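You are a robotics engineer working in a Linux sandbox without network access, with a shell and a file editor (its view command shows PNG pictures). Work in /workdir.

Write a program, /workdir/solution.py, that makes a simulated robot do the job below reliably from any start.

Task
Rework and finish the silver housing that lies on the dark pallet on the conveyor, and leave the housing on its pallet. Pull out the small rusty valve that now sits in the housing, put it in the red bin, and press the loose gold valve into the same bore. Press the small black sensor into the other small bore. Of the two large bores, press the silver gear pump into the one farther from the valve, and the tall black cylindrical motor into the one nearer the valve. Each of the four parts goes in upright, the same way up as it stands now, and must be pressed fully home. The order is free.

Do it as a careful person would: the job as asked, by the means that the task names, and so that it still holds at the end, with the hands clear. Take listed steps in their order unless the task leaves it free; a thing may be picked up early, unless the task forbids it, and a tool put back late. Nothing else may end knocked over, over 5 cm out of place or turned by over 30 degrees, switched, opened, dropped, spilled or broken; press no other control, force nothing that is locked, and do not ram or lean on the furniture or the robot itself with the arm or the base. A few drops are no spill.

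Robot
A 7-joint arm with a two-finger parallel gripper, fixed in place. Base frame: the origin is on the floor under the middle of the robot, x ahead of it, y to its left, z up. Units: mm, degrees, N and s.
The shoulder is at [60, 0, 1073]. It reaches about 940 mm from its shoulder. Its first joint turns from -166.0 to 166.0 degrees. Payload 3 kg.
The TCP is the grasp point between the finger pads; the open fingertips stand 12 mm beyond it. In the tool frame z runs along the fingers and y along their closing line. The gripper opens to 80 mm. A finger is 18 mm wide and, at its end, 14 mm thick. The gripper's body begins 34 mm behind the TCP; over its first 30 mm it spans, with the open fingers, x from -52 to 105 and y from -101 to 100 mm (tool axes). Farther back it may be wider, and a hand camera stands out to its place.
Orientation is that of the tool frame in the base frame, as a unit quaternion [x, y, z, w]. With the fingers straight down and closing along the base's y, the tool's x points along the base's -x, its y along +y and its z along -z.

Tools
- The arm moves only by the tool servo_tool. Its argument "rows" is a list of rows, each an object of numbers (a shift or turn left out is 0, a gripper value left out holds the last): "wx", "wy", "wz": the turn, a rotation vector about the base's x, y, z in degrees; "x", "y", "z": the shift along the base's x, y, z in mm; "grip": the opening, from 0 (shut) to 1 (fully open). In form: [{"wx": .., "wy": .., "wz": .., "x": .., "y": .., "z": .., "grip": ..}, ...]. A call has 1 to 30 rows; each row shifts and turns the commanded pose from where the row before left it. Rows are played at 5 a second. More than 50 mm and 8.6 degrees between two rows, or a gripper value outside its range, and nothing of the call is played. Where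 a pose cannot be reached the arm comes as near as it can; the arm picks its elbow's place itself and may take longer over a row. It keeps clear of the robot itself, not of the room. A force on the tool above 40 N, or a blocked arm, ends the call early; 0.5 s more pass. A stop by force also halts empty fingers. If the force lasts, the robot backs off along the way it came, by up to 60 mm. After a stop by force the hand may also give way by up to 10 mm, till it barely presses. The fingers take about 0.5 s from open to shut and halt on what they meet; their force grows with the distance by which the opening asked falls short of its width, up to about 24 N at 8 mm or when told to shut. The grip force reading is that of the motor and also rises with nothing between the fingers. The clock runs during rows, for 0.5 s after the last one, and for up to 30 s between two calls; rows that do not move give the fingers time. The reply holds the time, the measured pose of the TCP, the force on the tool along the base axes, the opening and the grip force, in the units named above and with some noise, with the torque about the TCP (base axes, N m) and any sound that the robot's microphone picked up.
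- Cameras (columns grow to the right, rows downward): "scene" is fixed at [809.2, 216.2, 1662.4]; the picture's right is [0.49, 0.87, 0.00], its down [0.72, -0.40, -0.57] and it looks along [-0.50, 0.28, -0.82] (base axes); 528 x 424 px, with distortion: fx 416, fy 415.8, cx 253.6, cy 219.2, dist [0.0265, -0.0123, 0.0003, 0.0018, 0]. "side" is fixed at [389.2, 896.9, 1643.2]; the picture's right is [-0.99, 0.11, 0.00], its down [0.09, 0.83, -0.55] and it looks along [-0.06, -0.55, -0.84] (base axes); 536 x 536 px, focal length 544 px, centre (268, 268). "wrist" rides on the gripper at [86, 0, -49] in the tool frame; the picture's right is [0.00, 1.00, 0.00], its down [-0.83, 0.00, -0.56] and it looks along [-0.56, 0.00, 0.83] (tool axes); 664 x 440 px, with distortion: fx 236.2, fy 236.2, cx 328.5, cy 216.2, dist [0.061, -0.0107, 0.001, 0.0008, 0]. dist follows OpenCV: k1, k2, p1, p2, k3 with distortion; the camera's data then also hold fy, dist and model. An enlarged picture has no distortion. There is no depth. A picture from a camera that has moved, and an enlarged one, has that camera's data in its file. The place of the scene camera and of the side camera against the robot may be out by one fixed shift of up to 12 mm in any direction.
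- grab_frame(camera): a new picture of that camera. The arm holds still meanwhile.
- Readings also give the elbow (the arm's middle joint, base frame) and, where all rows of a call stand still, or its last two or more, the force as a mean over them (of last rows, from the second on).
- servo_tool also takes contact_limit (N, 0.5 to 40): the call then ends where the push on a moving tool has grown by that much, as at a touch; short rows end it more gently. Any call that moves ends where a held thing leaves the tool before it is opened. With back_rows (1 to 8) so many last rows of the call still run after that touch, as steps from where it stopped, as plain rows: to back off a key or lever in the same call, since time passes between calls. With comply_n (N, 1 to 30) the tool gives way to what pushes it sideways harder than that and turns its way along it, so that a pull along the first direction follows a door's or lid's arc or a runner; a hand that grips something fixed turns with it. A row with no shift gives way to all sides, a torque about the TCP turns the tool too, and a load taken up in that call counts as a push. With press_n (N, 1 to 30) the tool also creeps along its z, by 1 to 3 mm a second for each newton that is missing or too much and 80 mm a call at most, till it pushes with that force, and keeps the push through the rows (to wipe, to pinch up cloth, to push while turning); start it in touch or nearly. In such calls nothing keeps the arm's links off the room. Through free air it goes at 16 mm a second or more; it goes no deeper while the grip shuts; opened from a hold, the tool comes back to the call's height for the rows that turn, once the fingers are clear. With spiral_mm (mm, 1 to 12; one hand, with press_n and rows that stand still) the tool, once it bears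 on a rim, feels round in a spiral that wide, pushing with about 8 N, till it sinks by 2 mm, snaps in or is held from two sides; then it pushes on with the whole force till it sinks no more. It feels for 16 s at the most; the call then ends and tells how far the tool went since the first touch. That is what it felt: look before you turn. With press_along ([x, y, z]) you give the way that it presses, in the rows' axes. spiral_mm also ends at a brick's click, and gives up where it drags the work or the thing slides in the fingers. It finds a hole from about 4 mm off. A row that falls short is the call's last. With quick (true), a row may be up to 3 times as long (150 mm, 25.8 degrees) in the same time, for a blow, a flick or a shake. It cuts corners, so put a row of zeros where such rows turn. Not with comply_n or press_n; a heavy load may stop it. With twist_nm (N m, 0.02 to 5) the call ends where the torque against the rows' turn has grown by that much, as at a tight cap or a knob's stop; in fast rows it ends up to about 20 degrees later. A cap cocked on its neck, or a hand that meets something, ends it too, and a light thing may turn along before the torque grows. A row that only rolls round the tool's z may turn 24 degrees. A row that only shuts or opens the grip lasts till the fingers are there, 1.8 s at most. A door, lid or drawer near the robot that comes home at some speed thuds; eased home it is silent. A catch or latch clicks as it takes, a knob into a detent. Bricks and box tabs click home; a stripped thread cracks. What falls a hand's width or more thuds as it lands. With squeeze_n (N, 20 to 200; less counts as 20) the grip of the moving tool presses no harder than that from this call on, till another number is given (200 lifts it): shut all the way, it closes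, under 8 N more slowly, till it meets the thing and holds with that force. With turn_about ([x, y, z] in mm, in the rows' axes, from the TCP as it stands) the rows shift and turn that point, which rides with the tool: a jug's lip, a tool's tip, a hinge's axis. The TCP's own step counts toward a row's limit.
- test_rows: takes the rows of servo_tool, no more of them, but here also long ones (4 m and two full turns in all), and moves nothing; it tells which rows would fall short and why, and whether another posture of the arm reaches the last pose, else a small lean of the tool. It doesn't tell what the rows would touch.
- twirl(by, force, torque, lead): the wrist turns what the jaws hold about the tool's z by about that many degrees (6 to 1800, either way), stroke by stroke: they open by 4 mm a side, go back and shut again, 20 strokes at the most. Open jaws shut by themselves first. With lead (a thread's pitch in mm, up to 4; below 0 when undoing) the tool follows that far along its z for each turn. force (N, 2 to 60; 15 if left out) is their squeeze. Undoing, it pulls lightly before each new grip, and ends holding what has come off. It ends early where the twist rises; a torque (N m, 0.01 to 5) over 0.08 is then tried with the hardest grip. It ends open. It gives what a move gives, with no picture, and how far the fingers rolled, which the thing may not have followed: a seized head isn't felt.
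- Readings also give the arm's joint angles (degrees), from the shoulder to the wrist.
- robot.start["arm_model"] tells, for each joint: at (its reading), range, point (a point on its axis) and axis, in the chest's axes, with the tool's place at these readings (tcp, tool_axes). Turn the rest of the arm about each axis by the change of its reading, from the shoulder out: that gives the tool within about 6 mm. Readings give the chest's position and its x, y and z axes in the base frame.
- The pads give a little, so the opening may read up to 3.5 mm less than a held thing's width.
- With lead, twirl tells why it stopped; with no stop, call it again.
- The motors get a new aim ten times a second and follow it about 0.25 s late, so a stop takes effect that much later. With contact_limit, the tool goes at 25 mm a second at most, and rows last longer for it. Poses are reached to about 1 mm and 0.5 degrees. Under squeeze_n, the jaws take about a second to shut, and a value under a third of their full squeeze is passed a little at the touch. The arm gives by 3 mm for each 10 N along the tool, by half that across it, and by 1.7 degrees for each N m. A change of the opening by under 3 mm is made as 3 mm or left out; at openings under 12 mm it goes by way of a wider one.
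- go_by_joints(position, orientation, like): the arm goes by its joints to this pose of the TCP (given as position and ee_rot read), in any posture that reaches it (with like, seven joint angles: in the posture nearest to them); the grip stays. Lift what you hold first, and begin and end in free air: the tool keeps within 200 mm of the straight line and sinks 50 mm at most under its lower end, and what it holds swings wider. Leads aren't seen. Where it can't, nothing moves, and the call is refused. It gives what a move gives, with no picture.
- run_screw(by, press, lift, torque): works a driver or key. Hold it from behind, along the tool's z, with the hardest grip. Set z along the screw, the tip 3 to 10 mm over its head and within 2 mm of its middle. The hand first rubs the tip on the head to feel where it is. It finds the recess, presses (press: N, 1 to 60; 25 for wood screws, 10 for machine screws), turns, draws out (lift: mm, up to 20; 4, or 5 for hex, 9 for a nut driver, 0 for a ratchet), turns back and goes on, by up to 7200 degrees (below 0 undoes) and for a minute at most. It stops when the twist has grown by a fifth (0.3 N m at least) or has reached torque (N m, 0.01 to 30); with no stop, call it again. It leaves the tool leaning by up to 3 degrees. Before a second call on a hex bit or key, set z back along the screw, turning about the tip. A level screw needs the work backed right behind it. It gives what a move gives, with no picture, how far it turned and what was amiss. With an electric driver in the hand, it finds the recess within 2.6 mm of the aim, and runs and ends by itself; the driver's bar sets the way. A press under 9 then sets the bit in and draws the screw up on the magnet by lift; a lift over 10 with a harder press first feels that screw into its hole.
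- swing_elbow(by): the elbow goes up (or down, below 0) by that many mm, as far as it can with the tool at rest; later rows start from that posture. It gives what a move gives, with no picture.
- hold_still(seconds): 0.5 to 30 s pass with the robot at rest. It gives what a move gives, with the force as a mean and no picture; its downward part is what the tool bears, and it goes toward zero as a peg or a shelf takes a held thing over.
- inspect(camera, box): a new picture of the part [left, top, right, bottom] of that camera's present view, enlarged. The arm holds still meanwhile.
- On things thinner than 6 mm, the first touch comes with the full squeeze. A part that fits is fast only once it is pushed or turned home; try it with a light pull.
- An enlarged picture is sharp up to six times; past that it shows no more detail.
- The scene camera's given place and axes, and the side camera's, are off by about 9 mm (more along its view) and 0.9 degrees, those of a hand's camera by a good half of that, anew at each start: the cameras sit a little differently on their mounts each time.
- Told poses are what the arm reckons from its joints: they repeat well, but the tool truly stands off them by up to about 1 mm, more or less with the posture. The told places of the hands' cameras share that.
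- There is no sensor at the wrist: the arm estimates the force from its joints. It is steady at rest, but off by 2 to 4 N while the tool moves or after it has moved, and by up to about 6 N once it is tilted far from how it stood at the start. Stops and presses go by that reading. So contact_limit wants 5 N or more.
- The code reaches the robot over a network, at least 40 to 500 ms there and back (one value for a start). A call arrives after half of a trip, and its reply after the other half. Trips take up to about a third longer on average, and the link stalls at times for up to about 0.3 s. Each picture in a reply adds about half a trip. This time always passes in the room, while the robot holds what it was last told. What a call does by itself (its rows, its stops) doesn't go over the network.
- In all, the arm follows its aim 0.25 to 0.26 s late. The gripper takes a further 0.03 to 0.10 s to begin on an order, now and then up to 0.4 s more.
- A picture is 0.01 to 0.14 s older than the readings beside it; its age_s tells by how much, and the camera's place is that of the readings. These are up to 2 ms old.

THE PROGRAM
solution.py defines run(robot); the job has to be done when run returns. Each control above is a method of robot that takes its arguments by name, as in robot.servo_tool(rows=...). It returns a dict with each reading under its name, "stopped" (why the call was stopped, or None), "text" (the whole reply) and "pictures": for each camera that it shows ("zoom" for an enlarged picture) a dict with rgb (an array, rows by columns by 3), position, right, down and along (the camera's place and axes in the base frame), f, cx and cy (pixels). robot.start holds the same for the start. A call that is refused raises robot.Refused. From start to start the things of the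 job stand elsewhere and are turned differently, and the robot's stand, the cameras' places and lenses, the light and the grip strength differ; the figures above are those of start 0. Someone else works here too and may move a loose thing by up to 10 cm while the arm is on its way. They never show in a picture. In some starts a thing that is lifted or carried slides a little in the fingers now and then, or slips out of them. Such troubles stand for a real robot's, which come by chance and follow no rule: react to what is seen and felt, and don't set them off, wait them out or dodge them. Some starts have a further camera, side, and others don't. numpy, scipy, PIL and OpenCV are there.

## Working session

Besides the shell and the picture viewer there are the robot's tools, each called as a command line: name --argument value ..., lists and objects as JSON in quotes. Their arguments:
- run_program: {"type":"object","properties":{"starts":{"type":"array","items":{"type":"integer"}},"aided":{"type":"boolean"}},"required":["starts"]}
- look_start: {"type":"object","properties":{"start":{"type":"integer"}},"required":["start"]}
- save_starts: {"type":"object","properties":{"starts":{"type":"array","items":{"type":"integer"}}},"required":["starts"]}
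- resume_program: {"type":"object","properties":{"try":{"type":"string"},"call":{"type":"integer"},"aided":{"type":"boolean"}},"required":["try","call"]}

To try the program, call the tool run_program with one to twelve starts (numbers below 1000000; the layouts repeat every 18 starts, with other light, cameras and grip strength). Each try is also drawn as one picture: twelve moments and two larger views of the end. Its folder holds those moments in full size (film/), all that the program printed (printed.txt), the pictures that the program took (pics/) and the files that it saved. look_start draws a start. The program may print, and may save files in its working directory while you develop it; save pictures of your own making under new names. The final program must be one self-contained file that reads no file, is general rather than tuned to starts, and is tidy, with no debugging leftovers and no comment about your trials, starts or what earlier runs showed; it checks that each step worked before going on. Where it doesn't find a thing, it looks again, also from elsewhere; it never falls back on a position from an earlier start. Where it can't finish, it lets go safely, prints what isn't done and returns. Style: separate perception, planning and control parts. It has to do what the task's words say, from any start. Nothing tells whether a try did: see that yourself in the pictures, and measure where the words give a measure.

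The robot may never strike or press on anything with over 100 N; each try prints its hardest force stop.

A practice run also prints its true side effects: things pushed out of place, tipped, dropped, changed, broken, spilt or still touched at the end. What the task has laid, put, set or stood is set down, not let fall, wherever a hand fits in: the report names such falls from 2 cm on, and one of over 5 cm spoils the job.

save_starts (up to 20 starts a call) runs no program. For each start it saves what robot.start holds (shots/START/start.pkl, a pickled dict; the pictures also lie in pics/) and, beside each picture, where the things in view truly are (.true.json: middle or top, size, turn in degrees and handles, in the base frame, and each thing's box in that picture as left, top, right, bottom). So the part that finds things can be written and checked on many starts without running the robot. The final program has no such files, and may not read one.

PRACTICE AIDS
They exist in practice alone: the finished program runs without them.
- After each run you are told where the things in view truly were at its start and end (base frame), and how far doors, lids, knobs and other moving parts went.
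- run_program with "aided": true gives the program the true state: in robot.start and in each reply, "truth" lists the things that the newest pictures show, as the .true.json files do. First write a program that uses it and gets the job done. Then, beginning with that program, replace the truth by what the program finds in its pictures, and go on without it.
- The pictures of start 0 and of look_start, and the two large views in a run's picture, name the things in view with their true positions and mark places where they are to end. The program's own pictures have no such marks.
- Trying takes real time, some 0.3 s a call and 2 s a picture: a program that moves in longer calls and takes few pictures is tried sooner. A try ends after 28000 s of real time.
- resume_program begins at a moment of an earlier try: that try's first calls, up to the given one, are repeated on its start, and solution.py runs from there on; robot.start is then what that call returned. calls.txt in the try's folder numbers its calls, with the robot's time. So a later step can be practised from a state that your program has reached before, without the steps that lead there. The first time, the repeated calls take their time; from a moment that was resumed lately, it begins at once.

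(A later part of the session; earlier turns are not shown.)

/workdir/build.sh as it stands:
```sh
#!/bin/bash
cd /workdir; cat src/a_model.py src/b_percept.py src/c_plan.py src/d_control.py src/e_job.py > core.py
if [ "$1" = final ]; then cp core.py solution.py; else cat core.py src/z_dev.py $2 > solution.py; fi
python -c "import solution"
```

```bash
cd /workdir && cat src/c_plan.py
```

```text
# ======================================================================================
# Planning: from poses to grasps, routes and the order of work
# ======================================================================================

SHOULDER_AHEAD = 60.0
SHOULDER_HEIGHT = 1073.0
WRIST_BEHIND = 207.0       # the wrist's bend lies this far behind the TCP ...
WRIST_ASIDE = 88.0         # ... and this far off the tool's axis
WRIST_REACH = 708.0
TWIST_RANGE = (75.0, 375.0)        # of the tool's azimuth, from the bearing of the arm
ROOMY = 8.0                # a clearance that leaves nothing to wish for
TIGHT = 2.5                # a clearance that is accepted only for want of a better
TRAVEL_CLEARANCE = 20.0
TILTS = (0, -10, 10, -20, 20, -30, 30, -40, 40)
STEEP_TILTS = (0, -7, 7, -20, 20, -35, 35, 45, 55)
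ROLLS = (0, -10, 10, -20, 20)
MOST_TILT = 62.0
# How far the fingertips pass the axis of a fallen part, and the cost of that.
BITES = {12.0: 0.0, 7.5: 0.5, 5.0: 2.0, 2.5: 5.0, -1.0: 14.0}
SPINS = range(0, 360, 15)
NO_WAY = 100.0             # the cost of a part that cannot be moved at all
WORTH_CLEARING = 10.0      # the saving in cost for which another part is set aside


def tool_pose(position, azimuth, tilt=0.0, roll=0.0):
    """The tool pointing down with its x along `azimuth`; `tilt` swings it towards its x."""
    result = pose(position)
    turn = Rotation.from_euler("ZXY", (azimuth, roll, -tilt), degrees=True)
    result[:3, :3] = turn.as_matrix() * (1, -1, -1)
    return result


def arm_bearing(position):
    return bearing(position - (SHOULDER_AHEAD, 0, 0))


def tool_state(tool):
    """Position, azimuth, tilt and roll. The azimuth's cut lies where the wrist cannot turn."""
    azimuth, roll, tilt = Rotation.from_matrix(tool[:3, :3] * (1, -1, -1)).as_euler("ZXY", True)
    return np.r_[tool[:3, 3], wrap(azimuth, arm_bearing(tool[:3, 3]) + 45), -tilt, roll]


def posture_key(tool):
    """Alike for poses that ask about the same of the arm."""
    return tuple(np.round(tool_state(tool) / (80, 80, 80, 25, 12, 12)))


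def alike(tool, other):
    return gap(tool, other) < 12 and np.linalg.norm(turn_between(tool, other)) < 12


def blend(start, end, step, turn_step, eased=False):
    """Poses that lead from one to the other by steps of at most that size."""
    first, last = tool_state(start), tool_state(end)
    steps = max(gap(start, end) / step, np.abs(last - first)[3:].sum() / turn_step, 1)
    count = int(np.ceil(steps * (np.pi / 2 if eased and steps > 1 else 1)))
    shares = np.arange(1, count + 1) / count
    shares = (1 - np.cos(np.pi * shares)) / 2 if eased else shares
    return [tool_pose(state[:3], *state[3:]) for state in first + np.outer(shares, last - first)]


def in_reach(tool):
    axis = tool[:3, 2]
    wrist = tool[:3, 3] - WRIST_BEHIND * axis - (SHOULDER_AHEAD, 0, SHOULDER_HEIGHT)
    along = wrist @ axis
    stretch = np.hypot(along, np.linalg.norm(wrist - along * axis) - WRIST_ASIDE)
    twist = wrap(bearing(tool[:3, 1]) + 90 - arm_bearing(tool[:3, 3]), 45)
    return stretch < WRIST_REACH and TWIST_RANGE[0] < twist < TWIST_RANGE[1]


def tip_depth(tool):
    """How far the fingertips reach below the TCP."""
    return FINGERTIP * -tool[2, 2] + FINGER_HALF_WIDTH * abs(tool[2, 0])


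@lru_cache(None)
def hand_points(opening):
    """Points all over the fingers, and over the rest of the hand."""
    body = np.vstack([surface_points(HAND_BODY, 7), surface_points(WRIST, 15)])
    return surface_points(fingers(opening), 4), body


class Obstacles:
    """Measures from points to a set of columns."""

    def __init__(self, columns):
        rows = [(*column.frame[:2, 3], *column.frame[:2, 0], *column.half, column.rounding,
                 column.top, column.bottom) for column in columns]
        self.table = np.array(rows, np.float32).T[..., None]

    def offsets(self, points):
        """For each column and point: how far it lies beside, and above or below, the column."""
        x, y, cos, sin, half_x, half_y, rounding, top, bottom = self.table
        points = points.astype(np.float32)
        east, north = points[:, 0] - x, points[:, 1] - y
        along = np.abs(cos * east + sin * north) - half_x
        across = np.abs(cos * north - sin * east) - half_y
        return (self._distance(along, across) - rounding,
                np.maximum(points[:, 2] - top, bottom - points[:, 2]))

    @staticmethod
    def _distance(first, second):
        outside = np.sqrt(np.maximum(first, 0) ** 2 + np.maximum(second, 0) ** 2)
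        return outside + np.minimum(np.maximum(first, second), 0)

    def distances(self, points):
        return self._distance(*self.offsets(points)).min(0)

    def lift(self, points, clearance):
        """How far the points have to rise to pass with this clearance."""
        aside, above = self.offsets(points)
        return float(np.where(aside < clearance, clearance - above, 0).max(initial=0))


class Stances:
    """Rates poses of the hand about a part: the lower the cost, the better."""

    def __init__(self, world, part):
        self.obstacles = Obstacles(world.obstacles(but=part) + world.machinery())
        self.conveyor = world.conveyor
        self._costs = {}

    def cost(self, tool, opening):
        key = (np.round(tool[:3] * (100, 100, 100, 2)) + 0).tobytes(), opening
        if key not in self._costs:
            self._costs[key] = self._rate(tool, opening)
        return self._costs[key]

    def _rate(self, tool, opening):
        finger_points, body_points = hand_points(opening)
        for points in (finger_points[::-8], body_points[::-8], finger_points):
            if self.obstacles.distances(carry(tool, points)).min() < 1:
                return np.inf
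        if not (in_reach(tool) and in_reach(shifted(tool, 70 * UP))):
            return np.inf
        points = carry(tool, np.vstack([finger_points, body_points]))
        heights = points[:len(finger_points), 2]       # the fingers may end near the ground
        heights[:] = np.maximum(heights, heights.min() + ROOMY)
        clearance = self.obstacles.distances(points).min()
        if clearance < 1:
            return np.inf
        camera_aside = abs(wrap(bearing(tool[:3, 1]) + 180 - yaw_of(self.conveyor)))
        return max(ROOMY - clearance, 0) + 4 * max(TIGHT - clearance, 0) + 0.003 * camera_aside


@dataclass(frozen=True)
class Grasp:
    tool: np.ndarray
    held: np.ndarray       # the part's pose in the tool's frame, once the fingers are shut
    width: float
    opening: float
    cost: float = 0.0

    def made_at(self, tool):
        """The grasp as it turns out with the tool here: the fingers centre and square the part."""
        miss = inverse(tool) @ self.tool
        play = pose(miss[:3, 3] * (1, 0, 1), turn_between(np.eye(4), miss) * (0, 1, 0))
        return replace(self, tool=tool, held=play @ self.held)

    def loosened(self, part):
        """The opening at which the part is let go."""
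        return max(part.opening, min(self.width + 12, FULL_OPENING))


@dataclass(frozen=True)
class Target:
    frame: np.ndarray
    cost: float
    final: bool = False    # whether this is where the job wants the part


@dataclass(frozen=True)
class Move:
    grasp: Grasp
    target: Target
    cost: float

    @property
    def release(self):
        return self.target.frame @ inverse(self.grasp.held)


def standing_grasps(part, frame):
    """Ways to take a standing part by its head."""
    for closing, tilt, (rank, tips) in itertools.product(part.closings, TILTS,
                                                         enumerate(part.tip_heights)):
        tool = tool_pose(frame[:3, 3], yaw_of(frame) + closing + 90, tilt)
        tool = shifted(tool, UP * (tips + tip_depth(tool)))
        yield Grasp(tool, inverse(tool) @ frame, part.width, part.opening, 0.06 * abs(tilt) + rank)


def fallen_holds(part, frame, closing):
    """Where fingers that close along this direction can take a fallen part, which they square up.

    Gives the point on its axis, its pose and width in the fingers, and a cost.
    """
    axis = frame[:3, 2]
    skew = np.degrees(np.arcsin(np.clip(axis @ closing, -1, 1)))
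    if abs(skew) > 77:
        yield part.middle(frame), frame, part.height, 3.0
    elif abs(skew) < 47:
        hinge = np.cross(closing, axis) / np.cos(np.radians(skew))
        holds = [(station, part.width, 0.5 * rank) for rank, station in enumerate(part.stations)]
        holds += [(14, 2 * part.stem_radius, 4.0), (5, 2 * part.stem_radius, 6.0)]
        for station, width, cost in holds:
            point = carry(frame, station * UP)
            yield point, turned(frame, point, skew * hinge), width, cost + 0.15 * abs(skew)


def fallen_grasps(part, frame):
    """Ways to take a part that lies, leans or is upside down."""
    skin = carry(frame, part.skin)
    for spin, roll in itertools.product(SPINS, ROLLS):
        azimuth = bearing(frame[:3, 2]) + spin
        untilted = tool_pose((0, 0, 0), azimuth, 0, roll)[:3, :3]
        holds = list(fallen_holds(part, frame, untilted[:, 1]))
        for tilt in STEEP_TILTS:
            axes = tool_pose((0, 0, 0), azimuth, tilt, roll)
            tips = tip_depth(tool_pose((0, 0, 0), azimuth, tilt))
            for (point, squared, width, cost), bite in itertools.product(holds, BITES):
                ahead, aside, below = ((skin - point) @ untilted).T
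                passed = (np.abs(ahead) < 11 + 0.25 * abs(tilt)) & (below < bite + 3)
                span = 2 * np.abs(aside[passed]).max() + 0.035 * abs(roll) * max(bite, 0)
                if span < FULL_OPENING - 8:
                    tool = shifted(axes, point + (bite - tips) * untilted[:, 2])
                    yield Grasp(tool, inverse(tool) @ squared, width,
                                min(3 * round(span / 3 + 3), FULL_OPENING),
                                cost + BITES[bite] + 0.03 * abs(tilt) + 0.15 * abs(roll))


def grasps(part, frame, failed=()):
    """Ways to take the part that keep it off the hand's body. Those like failed ones cost more."""
    for grasp in (standing_grasps if stands(frame) else fallen_grasps)(part, frame):
        palm_room = PALM + part.corners(grasp.held)[:, 2].min()
        if palm_room > 2:
            failures = sum(alike(grasp.tool, tool) for tool in failed)
            yield replace(grasp, cost=grasp.cost + max(5 - palm_room, 0) + 10 * failures)


def spun(part, frame, ground):
    """Poses like this one that rest on this point, turned about the vertical in steps."""
    rise = part.middle(frame)[2] - part.corners(frame)[:, 2].min()
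    moved = shifted(frame, ground + rise * UP - part.middle(frame))
    return [turned(moved, ground, spin * UP) for spin in SPINS]


def room_for(part, frame, columns):
    """Whether the part can come down to this pose between these columns."""
    points = carry(frame, part.skin)
    points[:, 2] = np.maximum(points[:, 2], points[:, 2].min() + 4)
    return not columns or Obstacles(columns).distances(points).min() > 1


def seat_targets(world, part, frame):
    """Poses in the part's bore, and a little short of home in case the hand cannot get down."""
    seat = upright(world.seat(world.bores[part])[:3, 3], yaw_of(frame))
    fallen = [footprint(other, place) for other, place in world.parts.items()
              if other is not part and not stands(place)]
    if not room_for(part, seat, fallen) or part is VALVE and world.in_bore(OLD_VALVE):
        return []
    return [Target(place, 0.6 * short, True) for short in (0, 6, 12)
            for place in spun(part, seat, seat[:3, 3] + short * UP)]


def bin_targets(world, part, frame):
    """Poses on the bin's floor, and a little over it in case the hand cannot get down."""
    return [Target(place, 0.5 * spot[2] + 0.01 * np.linalg.norm(spot[:2]), True)
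            for spot in block((-50, -35, -20, 0, 25), (-15, 0, 15), (0, 6, 14, 28))
            for place in spun(part, frame, carry(world.bin, spot + BIN_FLOOR * UP))]


def job_targets(world, part, frame):
    return (bin_targets if part is OLD_VALVE else seat_targets)(world, part, frame)


def standing_targets(world, part, frame, cost):
    """Poses in which the part stands free on the pallet."""
    columns = world.obstacles(but=part)
    return [Target(place, cost + 0.002 * gap(place, frame))
            for spot in carry(world.conveyor, block(range(-70, 71, 20), (-105, 105), (0,)))
            if room_for(part, upright(spot), columns)
            for place in spun(part, upright(spot, yaw_of(frame)), spot)]


def lying_targets(world, part, frame, cost):
    """Poses on the pallet from which a fallen part can be taken so as to set it upright."""
    if lean_of(frame) < 135:
        hinge = upright((0, 0, 0), bearing(frame[:3, 2]))[:3, 1]
        flats = [turned(frame, frame[:3, 3], (90 - lean_of(frame)) * hinge)]
    else:
        flats = [pose(turn=(0, 90, 0)) @ pose(turn=roll * UP) for roll in range(0, 360, 90)]
    columns, stances, targets = world.obstacles(but=part), Stances(world, part), []
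    spots = carry(world.conveyor, block(range(-90, 91, 45), (-115, -100, 100, 115), (0,)))
    for flat, spot in itertools.product(flats, spots):
        for place in spun(part, flat, spot):
            tool = tool_pose(carry(place, part.stations[0] * UP), bearing(-place[:3, 2]), 45)
            retake = stances.cost(shifted(tool, 9 * UP), part.opening)
            if retake < np.inf and room_for(part, place, columns):
                targets.append(Target(place, cost + retake + 0.002 * gap(place, frame)))
    return targets


def spare_targets(world, part, frame):
    """Places on the pallet from which the part can be taken again."""
    if stands(frame):
        return standing_targets(world, part, frame, 50)
    extra = 40 if part is OLD_VALVE else 0
    return (standing_targets(world, part, frame, 10 + extra)
            + lying_targets(world, part, frame, 15 + extra))


def all_targets(world, part, frame):
    targets = job_targets(world, part, frame)
    return targets if stands(frame) else targets + spare_targets(world, part, frame)


def moves(world, part, options, targets, in_hand=False):
    """The ways to bring a part to one of the targets by one of the grasps, cheapest first.

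    A way waits in the queue under the least that it can cost, and is rated once it comes first.
    """
    def rate_pick(cost, grasp):
        cost += 0 if in_hand else stances.cost(grasp.tool, grasp.opening)
        if cost < np.inf:
            axes = (frames @ inverse(grasp.held))[:, :3, :3]
            tilts = np.degrees(np.arccos(np.clip(-axes[:, 2, 2], -1, 1)))
            turns = np.arccos(np.clip(((axes * grasp.tool[:3, :3]).sum((1, 2)) - 1) / 2, -1, 1))
            least = cost + costs + 0.5 * turns + 0.1 * np.maximum(tilts - 40, 0)
            usable = np.flatnonzero((tilts < MOST_TILT) & (np.abs(axes[:, 2, 1]) < 0.4))
            offer(Move(grasp, targets[index], least[index])
                  for index in usable[least[usable].argsort()])

    def offer(rest):
        for move in itertools.islice(rest, 1):
            heapq.heappush(queue, (move.cost, next(tickets), rate_release, (move, rest)))

    def rate_release(cost, entry):
        move, rest = entry
        cost += stances.cost(move.release, move.grasp.loosened(part))
        if cost < np.inf:
            cost += 0.003 * abs(tool_state(move.release)[3] - tool_state(move.grasp.tool)[3])
            heapq.heappush(queue, (cost, next(tickets), None, replace(move, cost=cost)))
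        offer(rest)

    stances, tickets = Stances(world, part), itertools.count()
    frames = np.array([target.frame for target in targets])
    costs = np.array([target.cost for target in targets])
    queue = sorted((grasp.cost, next(tickets), rate_pick, grasp) for grasp in options if targets)
    while queue:
        cost, _, rate, entry = heapq.heappop(queue)
        if rate is None:
            yield entry
        else:
            rate(cost, entry)


def least_cost(world, part, targets):
    frame = world.parts[part]
    options = moves(world, part, grasps(part, frame), targets(world, part, frame))
    return next((move.cost for move in options), NO_WAY)


def clearing_targets(world, part, other):
    """Places on the pallet for the other part that leave the hand more room for this one."""
    @lru_cache(None)
    def cost(*spot):
        parts = {**rest, other: upright(spot)} if spot else rest
        return least_cost(replace(world, parts=parts), part, all_targets)

    rest = dict(world.parts)
    frame = rest.pop(other)
    limit = cost(*frame[:3, 3]) - WORTH_CLEARING
    targets = standing_targets(world, other, frame, 0) if cost() < limit else []
    return [replace(target, cost=target.cost + later) for target in targets
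            if (later := cost(*target.frame[:3, 3].round(1))) < limit]


def next_part(world, waiting):
    """A fallen part, or else the part to begin with so that the hand has room for all of them."""
    @lru_cache(None)
    def cost(part, before):
        parts = {other: world.seat(world.bores[other]) if other in before else frame
                 for other, frame in world.parts.items()
                 if not (other is OLD_VALVE and other in before)}
        return least_cost(replace(world, parts=parts), part, job_targets)

    for part in waiting:
        if not stands(world.parts[part]) or part is not OLD_VALVE and world.in_bore(part):
            return part
    best_total, best = np.inf, waiting[0]
    for order in itertools.permutations(waiting):
        if OLD_VALVE in order and VALVE in order[:order.index(OLD_VALVE)]:
            continue
        total = 0
        for position, part in enumerate(order):
            total += max(cost(part, frozenset(order[:position])) - 4, 0)
            if total > best_total - 1:
                break
        else:
            best_total, best = total, order[0]
    return best


class Agenda:
    """Decides, round by round, which part is worked on, and when to give up."""

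    TRIES = (4, 10)        # for each part: before the others go first, and in all
    IDLE_ROUNDS = 4        # in a row that bring up nothing to work on

    def __init__(self):
        self.part = None
        self.tries = Counter()
        self.put_off = set()       # parts that have no room until something else has been moved
        self.idle_rounds = 0
        self.finished = False

    def begin_round(self):
        """Tells whether another round is worth while."""
        self.part = None
        self.idle_rounds += 1
        return not self.finished and self.idle_rounds <= self.IDLE_ROUNDS

    def take_next(self, world):
        self.finished = all(map(world.is_done, ALL_PARTS))
        for most_tries in self.TRIES:
            waiting = [part for part in world.waiting()
                       if part not in self.put_off and self.tries[part] < most_tries]
            if world.in_bore(OLD_VALVE) and OLD_VALVE not in waiting and VALVE in waiting:
                waiting.remove(VALVE)
            if waiting:
                self.part, self.idle_rounds = next_part(world, waiting), 0
                self.tries[self.part] += 1
                break
        return self.part

    def note_success(self):
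        self.put_off.clear()

    def note_setback(self, setback):
        if isinstance(setback, NoRoom):
            self.put_off.add(self.part)


def travel_obstacles(world, load):
    """An empty hand keeps above whatever may stand on the pallet; a load passes what is known."""
    if load is not None:
        return Obstacles(world.obstacles())
    tallest = SEAT_HEIGHT + MOTOR.height
    return Obstacles(world.obstacles() + [slab(world.conveyor, (-150, 150), (-150, 150), tallest)])


def route(world, start, goal, load=None):
    """Waypoints up from the start and across to a pose over the goal.

    `load` gives the points of a held part in the tool's frame.
    """
    points = np.vstack(hand_points(FULL_OPENING))[::3]
    points = points if load is None else np.vstack([points, load])
    below, machinery = travel_obstacles(world, load), Obstacles(world.machinery())
    line = world.conveyor
    first, last = tool_state(start), tool_state(goal)
    detour = carry(line, (carry(inverse(line), first[:3])[0], -70, first[2] - line[2, 3]))
    halfway = carry(line, (carry(inverse(line), last[:3])[0], -40, last[2] - line[2, 3]))
    options = []
    for vias in ([], [tool_pose(halfway, (first[3] + last[3]) / 2)], [tool_pose(detour, first[3])]):
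        legs = [start, *vias, goal]
        path = [start] + [tool for one, other in zip(legs, legs[1:])
                          for tool in blend(one, other, 20, 12)]
        lifts = [below.lift(carry(tool, points), TRAVEL_CLEARANCE) for tool in path]
        height = max([tool[2, 3] + lift for tool, lift in zip(path, lifts) if lift > 0], default=0)
        path, legs = ([at_height(tool, max(tool[2, 3], height)) for tool in poses]
                      for poses in (path, legs))
        intrusion = sum(max(0, -machinery.distances(carry(tool, points)).min()) for tool in path)
        if intrusion == 0:
            return legs
        options.append((intrusion, legs))
    return min(options, key=lambda option: option[0])[1]


def viewing_pose(world, target, side, distance, slant, tilt=0.0):
    """The hand camera at this distance from the target, `side` degrees round from the robot's side.

    Gives None where the hand cannot go.
    """
    azimuth = yaw_of(world.conveyor) - 90 + side
    eye = carry(upright(target, azimuth) @ pose(turn=(0, slant, 0)), distance * UP)
    tool = tool_pose(eye, azimuth, tilt) @ pose(-HAND_CAMERA)
    points = np.vstack(hand_points(FULL_OPENING))
    lift = travel_obstacles(world, None).lift(carry(tool, points), TRAVEL_CLEARANCE)
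    tool = shifted(tool, lift * UP)
    free = Obstacles(world.machinery()).distances(carry(tool, points)).min() > TIGHT
    return tool if free and in_reach(tool) else None


def viewing_poses(world, target, sides, distance, slant):
    """A pose for each side from which the target can be looked at."""
    poses = []
    for side in sides:
        choices = (viewing_pose(world, target, side, distance, slant, tilt)
                   for tilt in (0, -20, 15))
        poses += itertools.islice((tool for tool in choices if tool is not None), 1)
    return poses


def ring_of_views(world, target):
    """Poses all round a point, those from the robot's side first."""
    poses = []
    for side in (0, 70, -60, 130, -120, 35, -30):
        poses += (viewing_poses(world, target, [side], 190, 25)
                  or viewing_poses(world, target, [side], 230, 48))
    return poses


def calibration_poses(world):
    """Views of the housing that differ in twist, tilt and distance."""
    middle = carry(world.housing, RIM_HEIGHT * UP)
    poses = [viewing_pose(world, middle, *view) for view in (
        (0, 280, 22, 0), (0, 240, 45, -25), (0, 220, 10, 15), (-60, 220, 25, 0), (45, 240, 40, -15),
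        (90, 210, 25, 0), (150, 210, 20, 0))]
    return [tool for tool in poses if tool is not None]


def survey_poses(world):
    """Views that between them show the pallet and the line either side of it, up to the bin."""
    to_bin = world.way_to_bin()
    views = ((-250 * np.sign(to_bin), 0, 300, 25), (0, -60, 320, 25), (0, 0, 330, 30),
             (0, 90, 320, 25), (0.6 * to_bin, 45, 300, 25), (to_bin, 0, 300, 25))
    return [tool for along, side, distance, slant in views
            for tool in viewing_poses(world, carry(world.conveyor, (along, 0, 0)), [side], distance,
                                      slant)]


def resting_points(world, part):
    """Where the middle of a fallen part may be."""
    to_bin = world.way_to_bin()
    ends = min(to_bin - 300, -450), max(to_bin + 300, 450)
    points = carry(world.conveyor, block(np.arange(*ends, 4), range(-160, 280, 4), (0,)))
    points[:, 2] -= heights_over_ground(world, points)
    return np.vstack([points + height * UP
                      for height in np.arange(part.radius - 4, part.height / 2 + 30, 4)])


def heights_over_ground(world, points):
    aside, above = Obstacles(world.supports()).offsets(points)
    return np.where(aside <= 0.5, above, np.inf).min(0)


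def standing_room(world, supports, points):
    """Which of the points lie on one of these supports, clear of the housing and the parts."""
    taken = Obstacles([footprint(part, frame) for part, frame in world.parts.items()]
                      + [slab(world.housing, (-90, 90), (-60, 60), 1)])
    return ((Obstacles(supports).distances(points) < 1) & (heights_over_ground(world, points) > -2)
            & (taken.offsets(points)[0].min(0) > 5))


def lying_room(world, part, points):
    """At which of the points the part's middle can be, clear of the supports and the parts."""
    clear = Obstacles(world.supports()).distances(points) > part.stem_radius - 4
    return clear & ~world.is_taken(points)


def settled(world, part, frame):
    """The pose; if it is nearly upright, made so and set on its support."""
    foot = part.middle(frame) - part.shape.middle
    hover = heights_over_ground(world, foot[None])[0]
    foot = foot - hover * UP if abs(hover) < 4.5 else foot
    return upright(foot, yaw_of(frame)) if stands(frame) else frame


def rest_pose(world):
    """A pose well clear of everything, where the arm can change its posture."""
    return tool_pose(carry(world.conveyor, (0, -170, 300)), yaw_of(world.conveyor) + 270)


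def lookouts(tool):
    """Poses near the start, drawn in towards the robot, that change what all cameras see."""
    state = tool_state(tool)
    for swing in (0, -30, 30):
        frame = upright((SHOULDER_AHEAD, 0, 0), arm_bearing(state[:3]) + swing)
        yield tool_pose(carry(frame, (370, 0, state[2])), yaw_of(frame) + 180, -15)


def pressing_pose(world, part, point, like):
    """The pose, turned nearly as `like`, in which the shut fingertips rest on this point."""
    stances, azimuth = Stances(world, part), tool_state(like)[3]
    options = []
    for spin, tilt in itertools.product(SPINS, TILTS):
        tool = tool_pose(point, azimuth + spin, tilt)
        tool = tool @ pose((FINGER_HALF_WIDTH * np.sign(tilt), 0, -FINGERTIP))
        options.append((0.1 * abs(tilt) + 0.01 * abs(wrap(spin)), tool))
    best_cost, best = np.inf, None
    for cost, tool in sorted(options, key=lambda option: option[0]):
        if cost < best_cost and (cost := cost + stances.cost(shifted(tool, 2 * UP), 0)) < best_cost:
            best_cost, best = cost, tool
    return best
```

```bash
cd /workdir && ./build.sh final && python lint.py; awk 'length>100' solution.py | head; wc -l solution.py; grep -n "truth\|open(\|pickle\|imwrite\|_log" solution.py | head; cp solution.py final_v2.py
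```

```text
once: ['run']
outline unused {'eye'}
undefined: set()
2187 solution.py
```

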